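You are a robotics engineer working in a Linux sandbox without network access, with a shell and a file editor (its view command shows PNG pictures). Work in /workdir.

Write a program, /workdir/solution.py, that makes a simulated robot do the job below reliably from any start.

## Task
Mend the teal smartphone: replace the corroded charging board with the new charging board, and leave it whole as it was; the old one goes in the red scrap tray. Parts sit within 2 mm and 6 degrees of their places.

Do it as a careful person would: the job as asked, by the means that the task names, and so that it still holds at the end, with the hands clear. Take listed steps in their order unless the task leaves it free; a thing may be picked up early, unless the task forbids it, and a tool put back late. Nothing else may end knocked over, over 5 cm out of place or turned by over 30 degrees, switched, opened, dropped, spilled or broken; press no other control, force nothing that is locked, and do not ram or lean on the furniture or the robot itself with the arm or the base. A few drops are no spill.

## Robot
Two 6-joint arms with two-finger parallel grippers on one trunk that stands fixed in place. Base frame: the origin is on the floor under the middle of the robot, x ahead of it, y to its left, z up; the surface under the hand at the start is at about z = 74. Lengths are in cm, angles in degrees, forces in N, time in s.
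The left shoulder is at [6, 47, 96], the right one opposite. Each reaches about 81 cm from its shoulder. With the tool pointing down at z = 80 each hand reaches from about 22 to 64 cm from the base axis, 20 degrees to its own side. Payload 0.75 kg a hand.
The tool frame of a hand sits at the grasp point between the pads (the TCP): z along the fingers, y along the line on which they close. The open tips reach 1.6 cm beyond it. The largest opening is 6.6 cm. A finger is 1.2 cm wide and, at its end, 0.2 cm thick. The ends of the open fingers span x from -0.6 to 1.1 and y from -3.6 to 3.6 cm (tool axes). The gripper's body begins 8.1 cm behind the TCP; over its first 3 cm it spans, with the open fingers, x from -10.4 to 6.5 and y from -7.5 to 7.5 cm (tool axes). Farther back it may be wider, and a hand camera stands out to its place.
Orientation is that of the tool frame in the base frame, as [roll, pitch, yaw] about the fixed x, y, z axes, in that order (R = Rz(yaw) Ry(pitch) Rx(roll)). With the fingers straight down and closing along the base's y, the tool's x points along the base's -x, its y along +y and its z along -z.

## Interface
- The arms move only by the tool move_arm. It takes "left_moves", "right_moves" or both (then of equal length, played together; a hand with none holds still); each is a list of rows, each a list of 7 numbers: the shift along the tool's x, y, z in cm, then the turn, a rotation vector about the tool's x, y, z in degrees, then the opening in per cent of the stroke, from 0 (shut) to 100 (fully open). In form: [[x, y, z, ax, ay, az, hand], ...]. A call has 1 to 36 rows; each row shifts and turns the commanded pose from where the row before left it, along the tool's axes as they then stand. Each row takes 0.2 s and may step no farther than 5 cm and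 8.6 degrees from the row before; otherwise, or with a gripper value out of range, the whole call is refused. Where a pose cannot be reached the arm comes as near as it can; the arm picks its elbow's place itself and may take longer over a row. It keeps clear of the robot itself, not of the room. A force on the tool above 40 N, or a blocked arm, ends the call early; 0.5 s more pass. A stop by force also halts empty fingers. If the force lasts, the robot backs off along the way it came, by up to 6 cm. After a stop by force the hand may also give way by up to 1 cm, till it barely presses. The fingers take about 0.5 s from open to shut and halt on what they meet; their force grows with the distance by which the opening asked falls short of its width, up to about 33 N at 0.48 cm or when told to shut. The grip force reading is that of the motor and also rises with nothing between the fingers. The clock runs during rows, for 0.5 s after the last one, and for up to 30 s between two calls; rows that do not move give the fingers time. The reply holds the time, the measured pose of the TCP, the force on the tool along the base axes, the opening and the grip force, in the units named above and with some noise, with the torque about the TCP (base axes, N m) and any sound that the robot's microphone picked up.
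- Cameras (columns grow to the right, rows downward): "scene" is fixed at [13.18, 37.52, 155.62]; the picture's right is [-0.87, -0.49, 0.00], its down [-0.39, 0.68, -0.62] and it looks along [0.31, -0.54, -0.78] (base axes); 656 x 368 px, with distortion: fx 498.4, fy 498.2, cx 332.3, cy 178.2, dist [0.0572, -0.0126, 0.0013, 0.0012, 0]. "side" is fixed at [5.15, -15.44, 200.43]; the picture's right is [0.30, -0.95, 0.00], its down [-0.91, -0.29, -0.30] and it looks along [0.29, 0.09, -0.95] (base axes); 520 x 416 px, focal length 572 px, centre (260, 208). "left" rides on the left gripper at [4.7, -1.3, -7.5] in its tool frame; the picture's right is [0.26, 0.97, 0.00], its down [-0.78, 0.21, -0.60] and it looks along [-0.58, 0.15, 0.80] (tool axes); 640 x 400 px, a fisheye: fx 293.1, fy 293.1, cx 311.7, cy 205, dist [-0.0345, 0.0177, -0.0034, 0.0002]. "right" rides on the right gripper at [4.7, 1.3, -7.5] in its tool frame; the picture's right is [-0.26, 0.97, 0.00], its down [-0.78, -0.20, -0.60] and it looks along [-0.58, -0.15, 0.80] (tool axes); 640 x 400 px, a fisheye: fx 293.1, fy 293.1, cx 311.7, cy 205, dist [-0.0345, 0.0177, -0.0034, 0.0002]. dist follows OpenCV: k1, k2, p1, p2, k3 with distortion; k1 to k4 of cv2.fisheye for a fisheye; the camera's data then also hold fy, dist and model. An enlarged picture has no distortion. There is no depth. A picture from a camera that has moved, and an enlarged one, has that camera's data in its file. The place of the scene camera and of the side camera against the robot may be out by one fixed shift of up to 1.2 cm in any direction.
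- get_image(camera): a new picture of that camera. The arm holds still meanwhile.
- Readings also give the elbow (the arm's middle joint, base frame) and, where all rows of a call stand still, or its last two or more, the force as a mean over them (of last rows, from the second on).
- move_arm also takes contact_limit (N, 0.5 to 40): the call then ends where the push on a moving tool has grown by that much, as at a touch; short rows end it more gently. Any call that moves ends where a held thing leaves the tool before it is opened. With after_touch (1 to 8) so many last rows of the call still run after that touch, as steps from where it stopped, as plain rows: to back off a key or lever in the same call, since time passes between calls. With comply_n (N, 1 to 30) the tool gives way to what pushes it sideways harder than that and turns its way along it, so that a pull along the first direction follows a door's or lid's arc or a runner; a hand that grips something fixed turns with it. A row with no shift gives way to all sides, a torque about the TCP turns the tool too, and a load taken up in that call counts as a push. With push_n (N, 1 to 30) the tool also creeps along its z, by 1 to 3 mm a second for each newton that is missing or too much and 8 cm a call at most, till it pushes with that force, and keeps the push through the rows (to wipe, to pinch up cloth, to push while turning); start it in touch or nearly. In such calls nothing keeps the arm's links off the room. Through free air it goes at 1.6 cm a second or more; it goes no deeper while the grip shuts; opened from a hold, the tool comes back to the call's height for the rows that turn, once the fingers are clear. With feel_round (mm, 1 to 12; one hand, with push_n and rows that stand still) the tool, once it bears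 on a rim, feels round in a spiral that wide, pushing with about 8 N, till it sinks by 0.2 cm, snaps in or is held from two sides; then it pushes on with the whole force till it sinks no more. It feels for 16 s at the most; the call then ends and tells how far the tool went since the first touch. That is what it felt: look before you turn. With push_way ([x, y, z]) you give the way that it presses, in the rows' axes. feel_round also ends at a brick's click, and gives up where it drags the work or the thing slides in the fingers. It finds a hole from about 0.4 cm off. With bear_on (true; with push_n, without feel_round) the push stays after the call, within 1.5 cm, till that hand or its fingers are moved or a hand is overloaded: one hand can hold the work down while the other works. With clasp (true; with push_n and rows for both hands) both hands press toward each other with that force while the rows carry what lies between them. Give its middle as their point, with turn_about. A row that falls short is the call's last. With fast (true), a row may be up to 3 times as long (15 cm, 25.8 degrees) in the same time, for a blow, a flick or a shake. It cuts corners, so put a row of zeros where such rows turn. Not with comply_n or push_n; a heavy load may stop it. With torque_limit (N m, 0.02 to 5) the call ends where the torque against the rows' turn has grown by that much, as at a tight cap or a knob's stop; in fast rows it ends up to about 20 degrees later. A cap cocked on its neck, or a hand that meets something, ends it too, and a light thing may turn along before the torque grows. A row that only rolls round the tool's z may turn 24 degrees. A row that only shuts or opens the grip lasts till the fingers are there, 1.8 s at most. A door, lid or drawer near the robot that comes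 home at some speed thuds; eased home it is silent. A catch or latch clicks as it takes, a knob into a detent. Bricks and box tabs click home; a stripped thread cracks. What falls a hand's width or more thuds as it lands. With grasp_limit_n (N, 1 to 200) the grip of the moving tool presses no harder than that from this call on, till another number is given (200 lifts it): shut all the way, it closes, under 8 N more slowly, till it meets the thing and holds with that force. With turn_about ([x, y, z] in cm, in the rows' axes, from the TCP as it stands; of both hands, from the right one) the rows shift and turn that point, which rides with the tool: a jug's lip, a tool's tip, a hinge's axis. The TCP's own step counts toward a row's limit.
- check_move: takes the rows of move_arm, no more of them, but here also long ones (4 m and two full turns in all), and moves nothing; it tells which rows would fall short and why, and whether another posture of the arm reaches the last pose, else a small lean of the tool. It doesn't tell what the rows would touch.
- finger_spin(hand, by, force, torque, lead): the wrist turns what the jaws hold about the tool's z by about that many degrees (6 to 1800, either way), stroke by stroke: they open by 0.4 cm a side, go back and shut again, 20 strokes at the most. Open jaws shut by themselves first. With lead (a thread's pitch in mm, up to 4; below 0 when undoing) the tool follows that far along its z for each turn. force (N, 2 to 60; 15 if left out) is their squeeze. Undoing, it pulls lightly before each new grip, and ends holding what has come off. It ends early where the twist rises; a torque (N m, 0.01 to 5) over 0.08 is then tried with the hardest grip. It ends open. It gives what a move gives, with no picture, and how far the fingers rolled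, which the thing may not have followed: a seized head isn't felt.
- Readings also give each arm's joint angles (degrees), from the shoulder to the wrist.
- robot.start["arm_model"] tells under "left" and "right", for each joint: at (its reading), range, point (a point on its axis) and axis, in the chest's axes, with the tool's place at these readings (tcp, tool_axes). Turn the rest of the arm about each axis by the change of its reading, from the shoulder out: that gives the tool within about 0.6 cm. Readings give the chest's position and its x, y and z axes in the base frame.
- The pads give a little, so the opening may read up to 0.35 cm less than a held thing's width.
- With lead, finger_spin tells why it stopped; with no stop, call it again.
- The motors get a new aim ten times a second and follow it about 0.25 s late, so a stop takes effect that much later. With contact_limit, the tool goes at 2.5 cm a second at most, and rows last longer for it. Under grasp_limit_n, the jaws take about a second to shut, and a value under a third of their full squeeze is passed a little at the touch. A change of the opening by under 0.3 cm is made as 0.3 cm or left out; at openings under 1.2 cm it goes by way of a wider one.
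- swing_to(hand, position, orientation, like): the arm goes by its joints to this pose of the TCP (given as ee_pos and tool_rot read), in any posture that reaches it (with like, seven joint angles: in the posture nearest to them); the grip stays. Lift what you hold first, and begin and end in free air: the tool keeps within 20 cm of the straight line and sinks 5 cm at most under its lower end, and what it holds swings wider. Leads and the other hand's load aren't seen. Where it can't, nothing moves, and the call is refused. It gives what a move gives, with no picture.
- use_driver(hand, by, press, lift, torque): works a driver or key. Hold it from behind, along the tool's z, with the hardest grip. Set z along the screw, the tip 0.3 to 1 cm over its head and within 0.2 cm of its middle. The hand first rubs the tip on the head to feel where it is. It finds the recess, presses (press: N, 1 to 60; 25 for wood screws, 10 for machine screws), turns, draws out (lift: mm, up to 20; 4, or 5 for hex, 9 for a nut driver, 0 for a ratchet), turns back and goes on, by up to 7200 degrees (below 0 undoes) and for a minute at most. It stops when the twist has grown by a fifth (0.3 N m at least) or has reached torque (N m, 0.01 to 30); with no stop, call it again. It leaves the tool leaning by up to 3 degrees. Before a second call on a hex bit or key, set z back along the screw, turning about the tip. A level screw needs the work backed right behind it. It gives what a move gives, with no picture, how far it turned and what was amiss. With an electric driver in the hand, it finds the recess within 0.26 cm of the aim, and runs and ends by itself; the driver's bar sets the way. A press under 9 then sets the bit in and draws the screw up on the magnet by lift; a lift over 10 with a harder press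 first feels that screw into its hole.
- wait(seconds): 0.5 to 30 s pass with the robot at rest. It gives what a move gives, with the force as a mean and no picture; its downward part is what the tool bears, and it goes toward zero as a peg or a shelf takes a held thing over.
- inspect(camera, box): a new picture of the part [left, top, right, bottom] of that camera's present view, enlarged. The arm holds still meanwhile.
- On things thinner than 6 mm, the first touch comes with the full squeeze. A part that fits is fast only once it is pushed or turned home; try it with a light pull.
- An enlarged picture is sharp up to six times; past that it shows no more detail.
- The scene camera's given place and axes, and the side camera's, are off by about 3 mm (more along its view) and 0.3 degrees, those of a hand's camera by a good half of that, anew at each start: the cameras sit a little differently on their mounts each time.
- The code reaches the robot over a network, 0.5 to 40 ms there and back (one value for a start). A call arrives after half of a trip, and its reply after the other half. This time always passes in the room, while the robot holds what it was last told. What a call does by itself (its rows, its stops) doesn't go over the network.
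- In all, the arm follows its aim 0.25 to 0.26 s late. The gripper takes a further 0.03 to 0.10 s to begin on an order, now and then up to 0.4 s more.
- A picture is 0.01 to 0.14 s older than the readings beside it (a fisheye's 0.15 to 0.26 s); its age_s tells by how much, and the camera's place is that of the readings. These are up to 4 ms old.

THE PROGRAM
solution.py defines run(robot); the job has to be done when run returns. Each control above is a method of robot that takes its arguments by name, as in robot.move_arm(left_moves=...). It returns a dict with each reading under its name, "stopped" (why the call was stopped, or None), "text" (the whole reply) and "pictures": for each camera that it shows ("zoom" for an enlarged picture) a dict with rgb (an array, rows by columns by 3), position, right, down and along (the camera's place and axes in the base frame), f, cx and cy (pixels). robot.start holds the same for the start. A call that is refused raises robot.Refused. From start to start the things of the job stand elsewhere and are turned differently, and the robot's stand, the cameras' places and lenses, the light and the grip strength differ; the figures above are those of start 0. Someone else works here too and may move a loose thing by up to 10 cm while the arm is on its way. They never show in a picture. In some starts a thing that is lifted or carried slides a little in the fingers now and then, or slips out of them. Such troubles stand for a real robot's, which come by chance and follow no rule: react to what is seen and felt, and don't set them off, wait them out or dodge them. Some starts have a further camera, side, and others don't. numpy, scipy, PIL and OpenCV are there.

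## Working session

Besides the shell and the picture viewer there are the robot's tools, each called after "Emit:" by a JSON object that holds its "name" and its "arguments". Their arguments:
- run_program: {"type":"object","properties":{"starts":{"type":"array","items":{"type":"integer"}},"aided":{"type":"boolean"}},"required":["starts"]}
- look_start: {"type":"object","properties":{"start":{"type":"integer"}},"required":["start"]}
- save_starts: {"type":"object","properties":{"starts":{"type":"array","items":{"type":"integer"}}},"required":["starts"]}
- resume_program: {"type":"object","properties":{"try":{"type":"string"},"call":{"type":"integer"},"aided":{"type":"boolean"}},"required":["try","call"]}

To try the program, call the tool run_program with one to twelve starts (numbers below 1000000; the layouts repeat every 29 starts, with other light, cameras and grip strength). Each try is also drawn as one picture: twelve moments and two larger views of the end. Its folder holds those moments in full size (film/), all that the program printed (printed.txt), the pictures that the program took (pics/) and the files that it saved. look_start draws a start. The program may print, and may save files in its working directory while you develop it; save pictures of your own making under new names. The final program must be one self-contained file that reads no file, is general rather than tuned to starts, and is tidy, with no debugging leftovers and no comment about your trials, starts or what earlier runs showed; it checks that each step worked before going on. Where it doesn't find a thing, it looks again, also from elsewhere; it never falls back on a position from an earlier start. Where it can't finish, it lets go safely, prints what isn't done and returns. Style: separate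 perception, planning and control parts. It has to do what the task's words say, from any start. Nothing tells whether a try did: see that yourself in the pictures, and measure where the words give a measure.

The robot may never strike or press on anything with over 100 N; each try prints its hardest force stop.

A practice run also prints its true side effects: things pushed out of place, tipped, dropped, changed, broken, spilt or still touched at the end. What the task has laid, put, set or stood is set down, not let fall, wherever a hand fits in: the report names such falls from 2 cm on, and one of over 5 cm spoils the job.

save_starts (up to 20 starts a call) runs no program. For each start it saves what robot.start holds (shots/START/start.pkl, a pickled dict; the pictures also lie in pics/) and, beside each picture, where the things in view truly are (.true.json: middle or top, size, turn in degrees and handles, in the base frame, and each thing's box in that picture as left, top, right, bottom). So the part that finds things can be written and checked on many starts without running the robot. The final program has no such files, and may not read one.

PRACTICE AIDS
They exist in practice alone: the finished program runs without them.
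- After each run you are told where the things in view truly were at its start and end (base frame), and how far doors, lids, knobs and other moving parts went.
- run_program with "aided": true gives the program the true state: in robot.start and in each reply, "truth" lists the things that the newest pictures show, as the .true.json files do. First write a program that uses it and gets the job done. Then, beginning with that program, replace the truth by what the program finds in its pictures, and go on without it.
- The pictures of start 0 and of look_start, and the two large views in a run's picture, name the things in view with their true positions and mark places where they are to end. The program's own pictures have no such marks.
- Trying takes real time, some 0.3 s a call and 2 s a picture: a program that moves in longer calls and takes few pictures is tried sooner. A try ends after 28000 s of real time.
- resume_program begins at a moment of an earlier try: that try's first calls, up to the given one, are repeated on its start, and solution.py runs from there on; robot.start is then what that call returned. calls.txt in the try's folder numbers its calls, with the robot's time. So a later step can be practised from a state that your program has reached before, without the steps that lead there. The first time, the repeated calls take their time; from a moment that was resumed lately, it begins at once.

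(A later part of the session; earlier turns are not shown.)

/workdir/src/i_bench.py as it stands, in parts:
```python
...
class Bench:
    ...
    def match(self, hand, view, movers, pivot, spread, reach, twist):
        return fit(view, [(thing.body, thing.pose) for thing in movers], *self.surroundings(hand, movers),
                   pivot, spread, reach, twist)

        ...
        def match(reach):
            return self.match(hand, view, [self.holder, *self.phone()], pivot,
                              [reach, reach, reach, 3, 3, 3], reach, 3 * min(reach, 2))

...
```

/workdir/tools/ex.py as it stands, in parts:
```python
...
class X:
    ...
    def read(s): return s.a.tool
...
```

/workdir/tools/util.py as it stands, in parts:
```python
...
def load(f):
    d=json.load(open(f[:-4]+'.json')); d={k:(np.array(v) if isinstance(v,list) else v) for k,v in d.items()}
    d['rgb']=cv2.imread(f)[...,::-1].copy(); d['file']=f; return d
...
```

```bash
cd /workdir; cat > tools/drops.py <<'E'
"""drops.py RUN : true pose of each part after each drop, and what troubles followed"""
import sys,glob,pickle,re,numpy as np
from scipy.spatial.transform import Rotation
FULL={'battery':'white battery','loudspeaker':'square loudspeaker','charging coil':'charging coil','link cable':'amber link cable','connector guard':'connector guard','corroded board':'corroded charging board','back cover':'teal back cover','new board':'new charging board'}
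for d in sorted(glob.glob('/workdir/runs/'+sys.argv[1]+'*')):
    D=pickle.load(open(d+'/dev.pkl','rb'));n0=D['n']-len(D['calls']);L=open(d+'/out.txt').read().split('\n');part=None
    for i,l in enumerate(L):
        m=re.match(r'\d+ pick ([a-z ]+) ',l)
        if m: part=m.group(1)
        if 'TROUBLE' in l and('INJECTED' in l or 'left the tool' in l or 'slipped' in l):
            n=int(l.split()[0]);t=next((t for c in D['calls'][n-n0+2:] for t in c[2].get('truth',[]) if t['name']==FULL[part]),None)
            nxt=[];
            for x in L[i+1:]:
                if x.startswith('=====') or 'INJECTED' in x: break
                if 'TROUBLE' in x or 'FAILED' in x: nxt.append('F' if 'FAILED' in x else 't')
            if t:
                k=[k for k in t if k not in('name','box')]
                if len(sys.argv)>2: print(t);sys.exit()
                R=np.array(t['axes']) if 'axes' in t else None
                print(d.split('/')[-1][4:],n,part,(np.array(t['centre'])-D['origin']).round(1),{k:t[k] for k in t if 'tilt' in k or 'turn' in k},''.join(nxt))
            else: print(d.split('/')[-1][4:],n,part,'not seen',''.join(nxt))
E
python3 tools/drops.py 046 x; sed -n '/^def truth/,/^def inject/p' tools/dev.py | cut -c1-260
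```

```text
{'name': 'charging coil', 'centre': [35.5, -4.2, 74.8], 'size': [5.0, 4.0, 0.6], 'yaw': -141.0, 'tilt': 11, 'foot_top_z': [74.0, 75.6]}
def truth():
    o=[]
    for n,(c,t) in DEV['truth'].items():
        if n in SHORT and c>=DEV['n']-1:
            if DEV['origin'] is None and n=='smartphone frame': DEV['origin']=np.array([*t['centre'][:2],75.4])
            if DEV['origin'] is not None: 
                x=f"{SHORT[n]} {','.join('%g'%v for v in (np.array(t['centre'])-DEV['origin']).round(1)+0)} y{t['yaw']+90:.0f} t{t['tilt']} z{t['foot_top_z'][0]-75.4:.1f}"
                if SEEN.get(n)!=x: o.append(x)
                SEEN[n]=x
    if o: P('   T',' | '.join(o))
def inject(job,cfg,robot):
```

```bash
cd /workdir && cat dev.json && wc -l src/*.py && ls runs | tail -15 && python3 tools/drops.py 046 2>&1 | head -80
```

```text
{"slip":0.14,"most":4,"weights":{"connector guard":2,"loudspeaker":2,"new board":1.5}}
    73 src/a_base.py
    92 src/b_solid.py
    63 src/c_models.py
   379 src/d_vision.py
    61 src/f_kin.py
    89 src/g_arm.py
   170 src/h_hand.py
   257 src/i_bench.py
   257 src/j_plan.py
   389 src/k_handling.py
   224 src/l_repair.py
    16 src/z_run.py
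  2070 total
043_start2019
044_start2019
045_start2019
046_start2023
046_start2024
046_start2025
046_start2026
046_start2027
046_start2028
046_start2029
046_start2030
046_start2031
046_start2032
046_start2033
046_start2034
start2023 75 charging coil [-13.3   5.3  -0.6] {'tilt': 11} 
start2023 233 corroded board [-0.8  7.2 -1.2] {'tilt': 0} tt
start2023 604 loudspeaker [-9.8  7.2 -1. ] {'tilt': 0} ttt
start2023 772 connector guard [-10.5  -3.3  -1.2] {'tilt': 0} ttttttF
start2024 104 connector guard [-11.8   3.7  -1.2] {'tilt': 0} 
start2024 185 battery [-15.6   8.3  -0.6] {'tilt': 0} 
start2024 236 link cable [-16.4 -12.3  -0.3] {'tilt': 0} 
start2024 347 new board [-5.8  9.  -0.5] {'tilt': 15} 
start2025 33 back cover [-7.2  0.8  0.3] {'tilt': 27} 
start2025 245 link cable [-1.  -0.8  0.7] {'tilt': 0} 
start2025 330 corroded board [ 4.8 14.3  2.1] {'tilt': 17} tttttF
start2026 43 back cover [-16.2  -0.3  -0.9] {'tilt': 0} 
start2026 73 charging coil [-10.4  -8.1  -1.1] {'tilt': 0} 
start2026 101 connector guard [-16.7   2.4  -0.3] {'tilt': 0} ttttttF
start2027 36 back cover [-5.1 -5.9  1. ] {'tilt': 7} 
start2027 337 loudspeaker [-8.9  4.5 -1. ] {'tilt': 0} 
start2027 389 battery [-6.5  7.8 -0.8] {'tilt': 172} 
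start2027 514 corroded board [-12.1   3.3  -1.2] {'tilt': 180} ttttttF
start2028 40 back cover [-16.6  -0.8  -0.9] {'tilt': 0} 
start2028 107 connector guard [-19.3   4.9  -1.2] {'tilt': 0} 
start2029 226 link cable [-1.  -0.8  0.7] {'tilt': 0} t
start2029 275 link cable [-16.3 -11.6  -0.3] {'tilt': 0} 
start2029 409 new board [-12.8   0.3  -1. ] {'tilt': 176} tttttF
start2030 31 back cover [-3.2 -3.1  0.6] {'tilt': 25} 
start2030 128 connector guard [-16.2  -4.5  -0.8] {'tilt': 0} 
start2030 339 new board [-9.6 11.1 -1.2] {'tilt': 0} 
start2031 68 charging coil [-11.8  -6.6  -0.6] {'tilt': 9} 
start2031 248 link cable [-16.3  11.   -0.8] {'tilt': 7} 
start2032 140 loudspeaker [-4.6  7.2 -1. ] {'tilt': 0} 
start2032 167 battery [-3.   0.4  1. ] {'tilt': 6} 
start2032 548 connector guard [-7.2  3.3  0.2] {'tilt': 0} 
start2033 114 connector guard [-8.3  6.4 -1.2] {'tilt': 0} 
start2033 424 corroded board [-10.    9.6  -1.2] {'tilt': 0} ttt
start2033 895 back cover [-8.8  0.1  0.4] {'tilt': 12} 
start2034 89 connector guard [-5.8 -9.9 -0.1] {'tilt': 0} ttttttF
```

```bash
cd /workdir && cat src/a_base.py src/i_bench.py
```

```text
"""Mend the teal smartphone: swap its corroded charging board for the new one.

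The file has four parts: shapes (what things look like), perception (where they are),
control (moving the soft arms) and planning (the steps of the repair and their checks).
Lengths are in cm and angles in degrees.  Poses are 4 x 4 matrices.
"""
import itertools

import cv2
import numpy as np
from scipy.ndimage import maximum_filter1d
from scipy.spatial import ConvexHull, Delaunay
from scipy.spatial.transform import Rotation


class Trouble(Exception):
    """A step could not be done."""


def turn(vector):
    return Rotation.from_rotvec(vector, degrees=True).as_matrix()


def turn_of(matrix):
    return Rotation.from_matrix(matrix).as_rotvec(degrees=True)


def pose(position=(0, 0, 0), rotation=None, yaw=0.0):
    result = np.eye(4)
    result[:3, :3] = turn([0, 0, yaw]) if rotation is None else rotation
    result[:3, 3] = position
    return result


def inverse(p):
    return pose(-p[:3, :3].T @ p[:3, 3], p[:3, :3].T)


def apply(p, points):
    return np.asarray(points, float) @ p[:3, :3].T + p[:3, 3]


def nudge(step):
    """The pose for a small step: three shifts, then a rotation vector."""
    return pose(step[:3], turn(step[3:]))


def rigid(p):
    """The same pose, rid of the rounding errors that would grow from one correction to the next."""
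    return nudge(step_of(p))


def step_of(p):
    return np.r_[p[:3, 3], turn_of(p[:3, :3])]


def yaw_of(p):
    return float(np.degrees(np.arctan2(p[1, 0], p[0, 0])))


def tilt_of(p):
    return float(np.degrees(np.arccos(np.clip(p[2, 2], -1, 1))))


def best_of(entries):
    """Of some (score, thing) pairs the one with the highest score."""
    return max(entries, key=lambda entry: entry[0], default=(0.0, None))


def wrap(angle, period=360.0):
    return (angle + period / 2) % period - period / 2


# ----------------------------------------------------------------------------- what lies on the bench

class Thing:
    """A body with its pose in the holder's frame, or with the hand that holds it."""

    def __init__(self, name, body, place=None, two_sided=False):
        self.name, self.body, self.place, self.two_sided = name, body, place, two_sided
        self.hand, self.in_hand, self.seated, self.lost = None, None, place is not None, False

    @property
    def pose(self):
        return self.hand.tip @ self.in_hand if self.hand else self.place

    @property
    def middle(self):
        return apply(self.pose, self.body.middle)

    @property
    def wide(self):
        """Whether its size in a picture tells how far away it is."""
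        return self.body.high[1] - self.body.low[1] > 3

    def corners(self, margin=0.0):
        low, high = self.body.low - [margin, margin, 0], self.body.high + [margin, margin, 0]
        return np.stack(np.meshgrid(*zip(low, high)), -1).reshape(-1, 3)

    def base(self):
        return self.corners()[::2]

    def move(self, motion):
        if self.hand:
            self.in_hand = rigid(inverse(self.hand.tip) @ motion @ self.pose)
        else:
            self.place = rigid(motion @ self.place)


class Grip:
    """Where the finger tips take a part, with their heading and the part's width there."""

    def __init__(self, point, yaw, width):
        self.point, self.yaw, self.width, self.misses = np.array(point, float), yaw, width, 0

    def hold(self, lean):
        """The pose of the finger tips on the part."""
        slant = np.sin(np.radians(lean))
        return pose(self.point + turn([0, 0, self.yaw]) @ [0.4 * slant, 0, 0.5 * abs(slant)], attitude(self.yaw, lean))

    def cover(self, play, lean=0, heights=(0.0,)):
        """Points that the fingers cover, at heights above their tips, when open by this much more than the width."""
        points = [(x, sign * (self.width / 2 + y), -height) for height in heights for sign in (-1, 1)
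                  for x in np.linspace(-0.6 - 0.36 * height, 0.6 + 0.2 * height, 9)
                  for y in np.linspace(0.1, play / 2 + 0.3 + 0.45 * height, 7)]
        return apply(self.hold(lean), points)


class Part(Thing):
    """A part of the phone; its body is drawn where it sits in the phone.

    Only the first of its grips suits the phone, where the fingers may open by play; the others free it from a corner.
    Outside the phone the finger tips go down to the level of its sole, and then up again by step.
    It is let go hover above its seat, looked at from so many sides, and pushed home at the points listed in presses.
    Its bed is the loose part that keeps it from going home if that has shifted.
    """

    def __init__(self, name, body, height, grips, play, hover, presses=(), sole=None, step=0.0, squeeze=200, sides=2,
                 bed=None, **options):
        super().__init__(name, body, **{"place": np.eye(4), **options})
        self.bed, self.refusals = bed, 0
        self.grips = [Grip((x, y, height), wrap(yaw + half), width) for half in (0, 180) for x, y, yaw, width in grips]
        self.grip, self.lean, self.play, self.hover, self.presses = self.grips[0], 0, play, hover, presses
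        self.sole, self.step, self.squeeze, self.sides = body.low[2] if sole is None else sole, step, squeeze, sides

    @property
    def hold(self):
        return self.grip.hold(self.lean)

    @property
    def misses(self):
        """How often the fingers have come for it since they last took it."""
        return sum(grip.misses for grip in self.grips)

    @property
    def over_holder(self):
        return bool((np.abs(self.middle[:2]) < HOLDER.high[:2] + 1).all())


def triangulate(part, sightings):
    """Correct a part's pose by all the views that showed it, each with where it showed its middle and what else."""
    if len(sightings) > 1:
        part.move(pose(meeting_point([(view.pose[:3, 3], middle) for view, middle, _ in sightings]) - part.middle))
    heading = yaw_of(part.place)
    for view, _, surroundings in sightings:
        pivot = part.place @ pose(part.body.middle)
        result = fit(view, [(part.body, part.place)], *surroundings, pivot, [0.01, 0.01, 0.01, 6, 6, 3], 0.22)
        if result.support > 0.45:
            part.move(result.motion)
    if tilt_of(part.place) < (7 if part.presses else 3.5):
        part.place = pose(part.middle, yaw=heading) @ pose(-part.body.middle)


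class Bench:
    """The things of the job, and how pictures tell where they are."""

    def __init__(self):
        on_board = dict(height=0.5, grips=[(-5.2, -2.02, 0, 0.73), (-5.15, -2.02, 90, 1.27)],
                        play=0.77, hover=0.3, sole=0.45)
        self.old = Part("corroded board", OLD_BOARD, **on_board)
        self.new = Part("new board", NEW_BOARD, **on_board, place=None)
        cable = Part("link cable", CABLE, 0.5, [(2.65, -0.8, 0, 1.4), (-4.55, -0.8, 0, 1.4)],
                     0.8, 0.33, [(-1, -0.8, 0.38)], bed=self.new, two_sided=True)
        battery = Part("battery", BATTERY, 0.63, [(x, 0, 0, 4.4) for x in (-0.9, -2.7, 0.9)] + [(-0.9, 0, 90, 5.6)],
                       0.8, 0.3)
        speaker = Part("loudspeaker", SPEAKER, 0.78, [(-5, 1.55, 0, 1.5), (-5, 1.55, 90, 1.4)],
                       0.6, 0.2, step=0.3, two_sided=True)
        guard = Part("connector guard", GUARD, 0.88, [(-5, -0.55, -90, 1.7), (-5, -0.55, 0, 2.0)],
                     0.6, 0.3, [(-5, -0.55, 1.2)], bed=speaker, two_sided=True)
        coil = Part("charging coil", COIL, 0.78, [(-0.8, 0, 0, 5.0), (-0.8, 0, 90, 4.0)],
                    0.8, 0.5, squeeze=12, bed=battery, two_sided=True)
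        cover = Part("back cover", COVER, 0.75, [(x, 0, 0, 5.8) for x in (-1.5, -4, 3)],
                     0.8, 0.4, [(0, 0, 1.38)], sides=1, bed=coil)
        self.stack = [cable, battery, speaker, guard, coil, cover]
        self.holder, self.frame = Thing("holder", HOLDER, np.eye(4)), Thing("frame", FRAME, np.eye(4))
        self.tray, self.pad = Thing("scrap tray", TRAY, two_sided=True), Thing("pad", PAD)
        self.holder.seated = False
        self.things = [self.holder, self.frame, self.old, self.new, *self.stack, self.tray, self.pad]

    def phone(self):
        return [thing for thing in self.things if thing.seated]

    def known(self):
        return [thing for thing in self.things if thing.pose is not None and not thing.lost]

    def held_by(self, hand):
        return next((thing for thing in self.things if thing.hand is hand), None)

    def besides(self, things):
        """The known things other than these.  While the new board stands on its pad, the pad goes with it."""
        known = self.known()
        mounted = self.new in things and self.new in known and self.pad in known
        mounted = mounted and np.linalg.norm((self.new.middle - self.pad.middle)[:2]) < 1.5
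        return [thing for thing in known if thing not in things and not (mounted and thing is self.pad)]

    def surroundings(self, hand, movers=()):
        """The other things as two lists of (body, pose): those whose outline is sure, and the rest."""
        rest = self.besides(movers)
        loose = [thing for thing in rest
                 if isinstance(thing, Part) and not thing.seated and (thing.hand or thing.over_holder)]
        return ([(thing.body, thing.pose) for thing in rest if thing not in loose],
                [(thing.body, thing.pose) for thing in loose] + (hand.fingers() if hand else []))

    def match(self, hand, view, movers, pivot, spread, reach, twist):
        return fit(view, [(thing.body, thing.pose) for thing in movers], *self.surroundings(hand, movers),
                   pivot, spread, reach, twist)

    def anchor(self, hand, view, reach):
        """Correct the hand's pose by where a view shows the holder, and the phone's by its play in the holder."""
        pivot = pose([*np.clip(hand.tip[:2, 3], -5, 5), 0.3])

        def match(reach):
            return self.match(hand, view, [self.holder, *self.phone()], pivot,
                              [reach, reach, reach, 3, 3, 3], reach, 3 * min(reach, 2))

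        result = match(reach)
        if result.support < 0.62:
            wider = match(2.5 * reach)
            result = wider if wider.support > result.support + 0.06 else result
        if result.support < (0.38 if reach < 1 else 0.45) or result.count < 70:
            return False
        hand.correct(result.motion)
        view.pose = hand.camera
        result = self.match(hand, view, [self.holder], pivot, [0.05, 0.05, 0.05, 0.5, 0.5, 0.5], 0.15, 0)
        if result.support > 0.6 and result.count > 150:
            hand.correct(result.motion)
            view.pose = hand.camera
        result = self.match(hand, view, self.phone(), self.frame.place, [0.05, 0.05, 0.001, 0.01, 0.01, 0.3], 0.15, 0)
        if result.support > 0.55 and result.count > 80:
            for thing in self.phone():
                thing.move(result.motion)
        return True

    def measure(self, hand, view, thing, reach, twist, rise, tilt, close_up=False):
        """Correct a thing's pose by a view.  It may be off by reach and twist, and up or down by rise and tilt."""
        pivot = thing.pose @ pose(thing.body.middle)

        def match(rise, tilt):
            return self.match(hand, view, [thing], pivot, [reach, reach, rise, tilt, tilt, max(twist, 1)], reach, twist)

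        result = match(rise, tilt) if thing.wide else match(rise if close_up else 0.005, min(tilt, 0.3))
        if result.support < 0.7 and not thing.seated:
            looser = match(max(rise, 0.3), max(tilt, 3.0))
            result = looser if looser.support > result.support + 0.12 else result
        found = result.support > 0.5 and result.count >= 16
        if found:
            thing.move(result.motion)
        return found

    def resembles(self, hand, view, thing):
        return likeness(view, thing.body, thing.pose, *self.surroundings(hand, [thing]))

    def ground(self, points, thing):
        """The height of whatever, other than this thing, lies at these points."""
        eye = np.array([0, 0, 2000.0])
        rays = points * [1, 1, 0] - eye
        rays /= np.linalg.norm(rays, axis=1, keepdims=True)
        scene = [(other.body, pose(-eye) @ other.pose) for other in self.besides([thing]) if not other.hand]
        return np.maximum(eye[2] + cast(scene, rays)[0] * rays[:, 2], BENCH)

    def at_rest(self, thing, place):
        """The pose in which a thing comes to rest on the others if it is let down from a pose."""
        body = thing.body
        x, y = (np.linspace(body.low[k], body.high[k], 9) - body.middle[k] for k in (0, 1))
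        grid = np.stack([*np.meshgrid(x, y), np.zeros((9, 9))], -1).reshape(-1, 3)
        centre = pose(apply(place, body.middle) * [1, 1, 0], yaw=yaw_of(place))
        slopes = np.array(list(itertools.product(np.linspace(-0.6, 0.6, 25), repeat=2)))
        levels = (self.ground(apply(centre, grid), thing) - slopes @ grid[:, :2].T).max(1)
        best = (levels + 0.05 * np.abs(slopes).sum(1)).argmin()
        pitch, roll = np.degrees(np.arctan(slopes[best]))
        return centre @ pose([0, 0, levels[best]], turn([roll, -pitch, 0])) @ pose(-np.r_[body.middle[:2], body.low[2]])

    def guesses(self, view, thing, middle, radius):
        """Poses at which a view may show a thing lying on the bench or on something else."""
        body = thing.body
        places = [place for share in (1.0, 0.15)
                  for place in likely_places(view, body, BENCH - body.low[2], middle, radius, count=3, share=share)]
        if thing is self.tray:
            return places
        for support, level, colour in ((self.holder, 0.0, ORANGE), (self.holder, 0.7, DARK), (self.tray, -1.0, RED)):
            if support in self.known() and np.abs(support.middle[:2] - middle).max() < radius + 5:
                places += likely_places(view, body, level - body.low[2], support.middle, 9, count=3, ground=colour)
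        for index, place in enumerate(places):
            for _ in range(2):
                centre = apply(place, body.middle)
                sight = centre - view.pose[:3, 3]
                place = pose(sight * (apply(self.at_rest(thing, place), body.middle) - centre)[2] / sight[2]) @ place
            places[index] = self.at_rest(thing, place)
        if thing is self.new:
            places += likely_places(view, body, PEDESTAL, middle, radius)
        if thing.place is not None and thing.over_holder:
            places += [self.frame.place, self.at_rest(thing, thing.place)]
        return places

    def rate(self, hand, view, thing, place, slack=1.0):
        """How well a view shows a thing near a pose, and at what pose.  It may lie higher or tilted by the slack."""
        others, vague = self.surroundings(hand, [thing])
        reach = float(np.clip(0.15 * np.linalg.norm((thing.body.high - thing.body.low)[:2]), 0.5, 2))
        spread = [reach, reach, 0.3 * slack, 2 * slack, 2 * slack, 6]
        result = fit(view, [(thing.body, place)], others, vague, place @ pose(thing.body.middle), spread, reach, 6)
        heading = 0.0 if thing.place is None else yaw_of(thing.place)
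        options = sorted([result.motion @ place, half_turned(thing.body, result.motion @ place)],
                         key=lambda option: abs(wrap(yaw_of(option) - heading)))
        return best_of((likeness(view, thing.body, option, others, vague) * min(1.0, result.support / 0.65), option)
                       for option in (options[:1] if thing.two_sided else options))

    def identify(self, hand, view, thing, guesses):
        """The ratings and poses that come of some guesses, the best first."""
        rated = [self.rate(hand, view, thing, place, 0.7 if thing.wide else 0.1) for place in guesses]
        return sorted(rated, key=lambda entry: -entry[0])
```

```bash
cd /workdir && cat src/k_handling.py
```

```text
class Handling:
    """Looking for things, and taking, setting down, seating and pressing one part."""

    def __init__(self, robot):
        self.robot, self.bench, self.space = robot, Bench(), FreeSpace()
        self.arms, self.hands, self.active = [Arm(robot, side) for side in ("right", "left")], [], None

    # ---- getting about

    def cruise(self, part=None):
        """The height of the finger tips at which they, and a part that may swing in them, pass over everything."""
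        top = max(apply(thing.pose, thing.corners())[:, 2].max() for thing in self.bench.known() if thing is not part)
        if part and part.hand:
            corners = apply(part.pose, part.corners()) - part.hand.tip[:3, 3]
            swing = 0.15 * np.linalg.norm(corners[:, :2], axis=1).max()
            return max(top + 0.9, min(top + 0.9 + swing, BENCH + 4.6)) - corners[:, 2].min()
        return top + 1.5

    def retire(self, hand):
        """Take an empty hand up and to its own side, out of the other's way."""
        if self.bench.held_by(hand) is None:
            hand.rise(max(0.0, 8 - hand.tip[2, 3]), pace=2.0)
            hand.arm.stand_aside()

    def use(self, hand):
        if self.active not in (None, hand):
            self.retire(self.active)
        self.active = hand
        if not hand.oriented:
            self.orient(hand)

    # ---- looking

    def orient(self, hand):
        """Find how a hand's camera sits and, where it can, the holder; gives the views that showed the holder."""
        bench, views = self.bench, []
        hand.arm.opening = 100.0
        body = Body([solid for thing in [bench.holder, *bench.phone()] for solid in thing.body.solids])
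        shoulder = apply(hand.base, hand.arm.chain.shoulder)
        heading = np.degrees(np.arctan2(-shoulder[1], -shoulder[0]))
        for back, height, yaw in ((5, 14, 0), (15, 9, 0), (12, 14, heading), (18, 7, heading), (8, 18, -heading / 2)):
            hand.travel(vantage(hand, turn([0, 0, yaw]) @ [-back, 0, 0], height, attitude(yaw)), height)
            if hand.clarity < 0.86:
                hand.calibrate()
            view = hand.look()
            for place in likely_places(view, body, 0.0, np.zeros(2), 8, count=2, yaws=range(-12, 13, 4)):
                hand.correct(place)
                view.pose = hand.camera
                if bench.anchor(hand, view, 1.2):
                    views.append(view)
                    break
                hand.correct(inverse(place))
                view.pose = hand.camera
            if views and hand.clarity >= 0.86:
                break
        hand.oriented = True
        return views

    def search(self, thing, near):
        """Look for a thing from one place after another, and more closely at what may be it."""
        bench, thing.lost, thing.seated = self.bench, True, False
        load = bench.held_by(self.active)
        hands = [self.active] + [hand for hand in self.hands if hand is not self.active and not load]
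        height, lean = (self.cruise(load), load.lean) if load else (7.0, 0)
        stances = [(0, lean), (90, lean), (-90, lean)] + ([] if load else [(0, -25)])
        best = 0.42, None
        for hand, tip, middle in lookouts(hands, self.space, near, height, stances):
            self.use(hand)
            hand.arm.opening = 0.0 if load else 100.0
            hand.travel(tip, min(height, 6))
            view = hand.look()
            if np.linalg.norm(tip[:2, 3]) < 14:
                bench.anchor(hand, view, 0.7)
            spots = []
            for score, place in bench.identify(hand, view, thing, bench.guesses(view, thing, middle, 15)):
                spot = apply(place, thing.body.middle)
                new = all(np.linalg.norm(spot - old) > 1 for old in spots)
                if new and score > 0.15 and best[0] < 0.62 and len(spots) < 3:
                    spots.append(spot)
                    closer = hand.look(apply(place, thing.corners(1.0)))
                    best = best_of([best] + [bench.rate(hand, closer, thing, guess)
                                             for guess in [place, *bench.guesses(closer, thing, spot[:2], 1.5)]])
                    log("search", thing.name, tip, score, spot, best[0], best[1])  # DEV
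            if best[0] >= 0.62:
                break
        if best[1] is None:
            raise Trouble(f"the {thing.name} is not to be seen")
        thing.place, thing.lost = best[1], False
        truth()  # DEV

    def phone_view(self, hand, point=None):
        """A picture of the part of the phone round a point or the fingers, by which the hand's pose is corrected."""
        middle = np.clip(hand.tip[:3, 3] if point is None else point, [-4, -1, 0.5], [2, 1, 0.5])
        view = hand.look([middle + (x, y, 0) for x in (-4.2, 4.2) for y in (-4.6, 4.6)])
        if not self.bench.anchor(hand, view, 0.3 if hand.tip[2, 3] < 2.5 else 0.7):
            raise Trouble("the holder is not to be seen")
        return view

    def watch(self, hand, part, reach):
        """Look at a part under the fingers; it may be off by reach."""
        bench = self.bench
        if part.over_holder:
            view = self.phone_view(hand)
            latched = part.seated and part.presses
            found = latched or bench.measure(hand, view, part, 0.4 * reach, 5 * reach, 0.1 * reach, 1.5 * reach)
            found = found or part.seated or reach < 0.5
        else:
            view = hand.look(apply(part.place, part.corners(reach + 0.2)))
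            found = bench.measure(hand, view, part, reach, 10 * reach, 0.4 * reach, 1.5 * reach, close_up=True)
            resemblance = bench.resembles(hand, view, part)
            log("resembles", part.name, resemblance)  # DEV
            found = resemblance > 0.7 or found and (reach < 0.5 or resemblance > 0.25)
        if not found:
            part.lost = True
            raise Trouble(f"the {part.name} is not where it was")

    def spot_is_clear(self, hand, part, place):
        """Look, from beside it, whether the bench is still bare where a held part is to go."""
        outline = footprint(part, place, 0.2)
        tip = place @ inverse(part.in_hand)
        tip[2, 3] = self.cruise(part)
        hand.travel(sidelong(hand, part, tip, outline, self.space), tip[2, 3])
        points, marked = marks_on_bench(hand.look(), sum(self.bench.surroundings(hand), []), outline.mean(0), 9)
        inside = Delaunay(outline).find_simplex(points[:, :2]) >= 0
        log("spot check", part.name, int(inside.sum()), int((marked & inside).sum()), int(marked.sum()))  # DEV
        if (marked & inside).sum() < 8:
            return True
        self.space.block(points[marked])
        return False

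    # ---- handling one part

    def pick(self, part, hand, grip, lean, play):
        self.use(hand)
        part.grip, part.lean = grip, lean
        hand.arm.opening = min(100.0, 100 * (grip.width + play) / STROKE)
        clear = part.body.high[2] - grip.point[2] + 0.4
        hand.travel(raised(part.place @ part.hold, clear + 2.2), self.cruise())
        self.watch(hand, part, 1.0)
        hand.go(raised(part.place @ part.hold, clear + 0.2), pace=1.0)
        grip.misses += 1
        for _ in range(2):
            self.approach(hand, part, clear, 0.15)
            if -self.grip_error(hand, part)[2] > clear + 0.8:
                raise Trouble(f"something stops the fingers above the {part.name}")
            if np.abs(self.grip_error(hand, part)[:2]).max() < 0.13:
                break
        if part.over_holder:
            self.reach_in(hand, part)
        else:
            self.stand_by(hand, part, play)
        hand.grip(0, part.squeeze)
        log("grip", lean, part.grips.index(grip), play, self.grip_error(hand, part), hand)  # DEV
        too_high = part.seated and -self.grip_error(hand, part)[2] > 0.17 + 0.05 * part.misses
        if too_high or not self.grips(hand, part):
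            self.adjust_grip(hand, part)
            raise Trouble(f"the fingers did not close well on the {part.name}")
        for other in part.grips:
            other.misses = 0
        taken = step_of(inverse(part.place @ part.hold) @ hand.tip) * [1, 0, 1, 0, 1, 0]
        part.hand, part.in_hand, part.seated = hand, inverse(part.hold @ nudge(taken)), False
        start = hand.tip
        for height, pace in ((0.45, 0.15), (1.0, 0.2), (2.0, 0.35), (3.0, 0.5), (4.0, 0.5)):
            hand.go(raised(start, height), pace, learn=0.0)
            log("lift", height, hand.tip[:3, 3] - start[:3, 3])  # DEV
            if hand.tip[2, 3] - start[2, 3] > 0.6:
                return self.check_grip(part)
        raise Trouble(f"the {part.name} does not come loose")

    def drag(self, part):
        """Slide a part over the bench, under the shut finger tips, to where it can be gripped."""
        hand, tip, shift = drag_plan(self.bench, self.space, part, self.hands)
        on_part = inverse(part.place) @ tip
        self.use(hand)
        hand.arm.opening = 100.0
        hand.travel(raised(tip, 2.0), self.cruise())
        self.bench.measure(hand, hand.look(apply(part.place, part.corners(1.2))), part, 1.0, 10, 0.1, 1.0)
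        hand.grip(0)
        hand.settle(raised(part.place @ on_part, 0.4), [(0, 0, 0)], 0.2, 0.2)
        hand.touch()
        log("drag", part.name, shift, hand)  # DEV
        hand.slide(shift)
        log("dragged", hand)  # DEV
        hand.rise(1.5, pace=0.3)
        part.move(pose(shift))
        for grip in part.grips:
            grip.misses = 0
        self.search(part, part.middle)

    def grips(self, hand, part):
        return abs(hand.arm.gap - (part.grip.width - 0.1)) < 0.2

    def check_grip(self, part):
        if not self.grips(part.hand, part):
            raise Trouble(f"the {part.name} slipped out of the fingers")

    def adjust_grip(self, hand, part):
        """After a grip that closed on something else, aim a little higher; after one that missed, a little lower."""
        if part.seated:
            part.grip.point[2] += 0.05 * np.sign(hand.arm.gap - part.grip.width)
        hand.grip(max(part.grip.width, hand.arm.gap) + 0.5)

    def grip_error(self, hand, part):
        """How far the finger tips are from their place on a part: along them, across them and downward."""
        level = inverse(part.grip.hold(0))
        return (level @ inverse(part.place) @ hand.tip - level @ part.hold)[:3, 3]

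    def approach(self, hand, part, height, upright):
        points = [(0, sign * part.grip.width / 2, 0) for sign in (-1, 1)]
        hand.settle(raised(part.place @ part.hold, height), points, 0.12, upright, tries=3)
        self.watch(hand, part, 0.3)
        log("pick", part.name, height, self.grip_error(hand, part), hand)  # DEV

    def reach_in(self, hand, part):
        """Bring the open fingers to a part in the phone, by sight."""
        for tries_left in range(4, -1, -1):
            self.approach(hand, part, 0.0, 0.06)
            if (np.abs(self.grip_error(hand, part)) < [0.2, 0.2, 0.08]).all() or not tries_left:
                hand.relax()
                log("relaxed", self.grip_error(hand, part))  # DEV
                if (np.abs(self.grip_error(hand, part)) < [0.25, 0.25, 0.12]).all():
                    return

    def stand_by(self, hand, part, play):
        """Stand the open fingers down on either side of a part, which tells just how low it lies."""
        def above_sole(height):
            return raised(part.place @ part.hold, part.sole - part.grip.point[2] + height)

        for attempt in range(4):
            if attempt:
                hand.rise(0.4, pace=0.2)
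            hand.settle(above_sole(0.3), [(0, 0, 0)], min(0.15, play / 6), 0.2, 3)
            hand.touch()
            sole = apply(part.place, [*part.grip.point[:2], part.sole])
            rise = hand.lowest - sole[2]
            log("touch", rise, hand)  # DEV
            if rise > 0.38 + 0.05 * part.misses:
                hand.rise(0.5, pace=0.2)
                break
            if rise > -0.6:
                sight = sole - hand.camera[:3, 3]
                part.move(pose(sight * rise / sight[2]))
            if part.step or rise <= -0.6:
                hand.settle(above_sole(part.step), [(0, 0, 0)], 0.2, 0.08)
                hand.relax()
            else:
                hand.ease()
            view = hand.look(apply(part.place, part.corners(0.7)))
            if not any(self.bench.measure(hand, view, part, reach, 10 * reach, 0.01, 0.5) for reach in (0.3, 0.8)):
                hand.rise(1.2, pace=0.3, rest=2)
                self.watch(hand, part, 1.0)
                if attempt < 2:
                    continue
                break
            log("eased", hand.lowest - sole[2] - rise, self.grip_error(hand, part), hand)  # DEV
            along, across, down = self.grip_error(hand, part)
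            if (np.array([abs(along), abs(across), -down]) < np.array([0.25, 0.45, 0.15]) + 0.05 * attempt).all():
                return
        raise Trouble(f"the fingers do not come down beside the {part.name}")

    def let_go(self, hand, part, play):
        part.place, part.hand = part.pose, None
        hand.grip(part.grip.width + play)

    def tip_for(self, part, place, tilt=0.0):
        """The pose of the finger tips that puts a held part at a pose, or stands it there on its edge by a tilt."""
        tip = place @ inverse(part.in_hand) @ pose(rotation=turn([0, -tilt, 0]))
        level, tilted = (apply(where, part.corners())[:, 2].min() for where in (place, tip @ part.in_hand))
        return raised(tip, level - tilted)

    def set_down(self, part, place, slack, tilt=0.0):
        """Set a held part down at a pose; False if it meets something higher above that than the slack."""
        hand, tip = part.hand, self.tip_for(part, place, tilt)
        hand.travel(raised(tip, 1.2), self.cruise(part))
        self.check_grip(part)
        hand.step(raised(tip, 0.25), learn=0.0)
        hand.touch()
        rise = hand.tip[2, 3] - tip[2, 3]
        log("set", part.name, rise, hand)  # DEV
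        if rise > slack:
            hand.rise(1.5, pace=0.4)
            return False
        hand.correct(pose([0, 0, min(rise, 0.5)]))
        hand.ease()
        self.let_go(hand, part, 1.2)
        part.place = pose((part.middle - apply(place, part.body.middle)) * [1, 1, 0]) @ place
        hand.rise(0.8, pace=0.3)
        hand.rise(2.4, rest=2)
        self.watch(hand, part, 0.7)
        log("lies", part.name, part.middle, yaw_of(part.place), tilt_of(part.place))  # DEV
        return True

    def misfit(self, part):
        """How far the lower corners of a part are beside their seat in the phone at most, and above it on the whole."""
        errors = apply(inverse(self.bench.frame.place) @ part.pose, part.base()) - part.base()
        log("   misfit", errors.mean(0))  # DEV
        return np.array([np.linalg.norm(errors[:, :2], axis=1).max(), errors[:, 2].mean()])

    def check_slide(self, part):
        """See from close up whether a narrow part has slid along the fingers, which a wider picture does not tell."""
        hand, before = part.hand, part.in_hand
        if not part.wide:
            view = hand.look(apply(part.pose, part.corners(0.7)))
            self.bench.measure(hand, view, part, 0.5, 5, 0.3, 1.0, close_up=True)
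            slide = (apply(part.in_hand, part.body.middle) - apply(before, part.body.middle))[2]
            log("slide", slide)  # DEV
            if abs(slide) < 0.15:
                part.in_hand = before

    def find_in_fingers(self, part, view, reaches):
        """Correct the pose of a held part by a view; it may have slid in the fingers or swung round them."""
        hand, before = part.hand, part.in_hand
        for reach, swing in [(reach, 0) for reach in reaches] + [(1.0, swing) for swing in (7, -7, 14, -14)]:
            part.in_hand = pose(rotation=turn([0, swing, 0])) @ before
            if self.bench.measure(hand, view, part, reach, 10 * reach, 0.1 * reach, 3 * reach):
                return
        part.in_hand = before
        raise Trouble(f"the {part.name} is not to be seen in the fingers")

    def seat(self, part):
        """Line a held part up just above its seat, and let it go."""
        bench, hand = self.bench, part.hand
        above = bench.frame.place @ inverse(part.in_hand)
        above[2, 3] = self.cruise(part)
        hand.travel(above, above[2, 3])
        self.check_slide(part)
        for attempt in range(15):
            self.check_grip(part)
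            self.find_in_fingers(part, self.phone_view(hand), (0.4, 1.0) if attempt == 0 else (0.2, 0.5, 1.0))
            log("seat", part.name, step_of(inverse(part.hold) @ inverse(part.in_hand)))  # DEV
            if (self.misfit(part) < [0.06 + 0.004 * attempt, part.hover + 0.12]).all():
                hand.relax()
                if (self.misfit(part) < [0.09 + 0.004 * attempt, part.hover + 0.2]).all():
                    self.let_go(hand, part, part.play)
                    return hand.rise(0.6, pace=0.2)
            points = apply(part.in_hand, part.base())
            goal = raised(bench.frame.place, part.hover) @ inverse(part.in_hand)
            if attempt % 5:
                hand.settle(goal, points, 0.05, 0.1, tries=5)
            else:
                hand.arm.offset[0] = 0.0
                hand.settle(raised(goal, 0.4), points, 0.15, 0.1, tries=2)
        raise Trouble(f"the {part.name} cannot be lined up with its seat")

    def locate(self, hand, part):
        """Find from its sides just how a part lies on the phone or the holder; False if it is not to be seen there."""
        bench, sightings = self.bench, []
        guess = part.place  # DEV
        hand.arm.opening = 100.0
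        for tip in side_views(hand, part.middle):
            hand.travel(tip, 2.6)
            view = self.phone_view(hand, part.middle)
            if any(bench.measure(hand, view, part, reach, 12 * reach, 0.3 * reach, 6 * reach) for reach in (0.4, 1.2)):
                sightings.append((view, part.middle, bench.surroundings(hand, [part])))
            log("side", yaw_of(tip), len(sightings), part.middle - apply(guess, part.body.middle), yaw_of(part.place), tilt_of(part.place))  # DEV
            if len(sightings) == part.sides:
                triangulate(part, sightings)
                return True
        return False

    def is_seated(self, hand, part, slack):
        """Draw the hand back and look whether a part lies in its seat, or loose on its catch, within the slack."""
        hand.rise(max(0.0, 2.6 - hand.tip[2, 3]))
        part.place, part.seated = self.bench.frame.place.copy(), False
        part.lost = not self.locate(hand, part)
        log("check", part.name, not part.lost, tilt_of(part.place))  # DEV
        part.seated = not part.lost and (self.misfit(part) < [slack + 0.08, slack + 0.25 * bool(part.presses)]).all()
        truth()  # DEV
        if part.seated:
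            part.place = self.bench.frame.place.copy()
        return part.seated

    def press(self, hand, part, point):
        """Push on a point of a part with the shut finger tips, till it snaps home."""
        top = self.bench.frame.place @ pose(point)
        lean = easiest_lean(hand, lambda lean: [top @ pose(rotation=attitude(0, lean))])[0]
        slant = np.sin(np.radians(lean))
        spot = top @ pose([0.3 * np.sign(slant), 0, 0.5 * abs(slant)], attitude(0, lean))
        hand.arm.opening, snaps = 0.0, hand.arm.snaps
        hand.travel(raised(spot, 1.5), self.cruise())
        hand.grip(0)
        self.phone_view(hand)
        hand.settle(raised(spot, 0.5), [(0, 0, 0)], 0.1, 0.15)
        hand.touch()
        log("press", lean, hand.tip[:3, 3] - spot[:3, 3], hand)  # DEV
        if hand.arm.snaps <= snaps:
            hand.bear(32)
        log("pressed", hand.tip[:3, 3] - spot[:3, 3])  # DEV
        hand.rise(0.8, pace=0.3)
```

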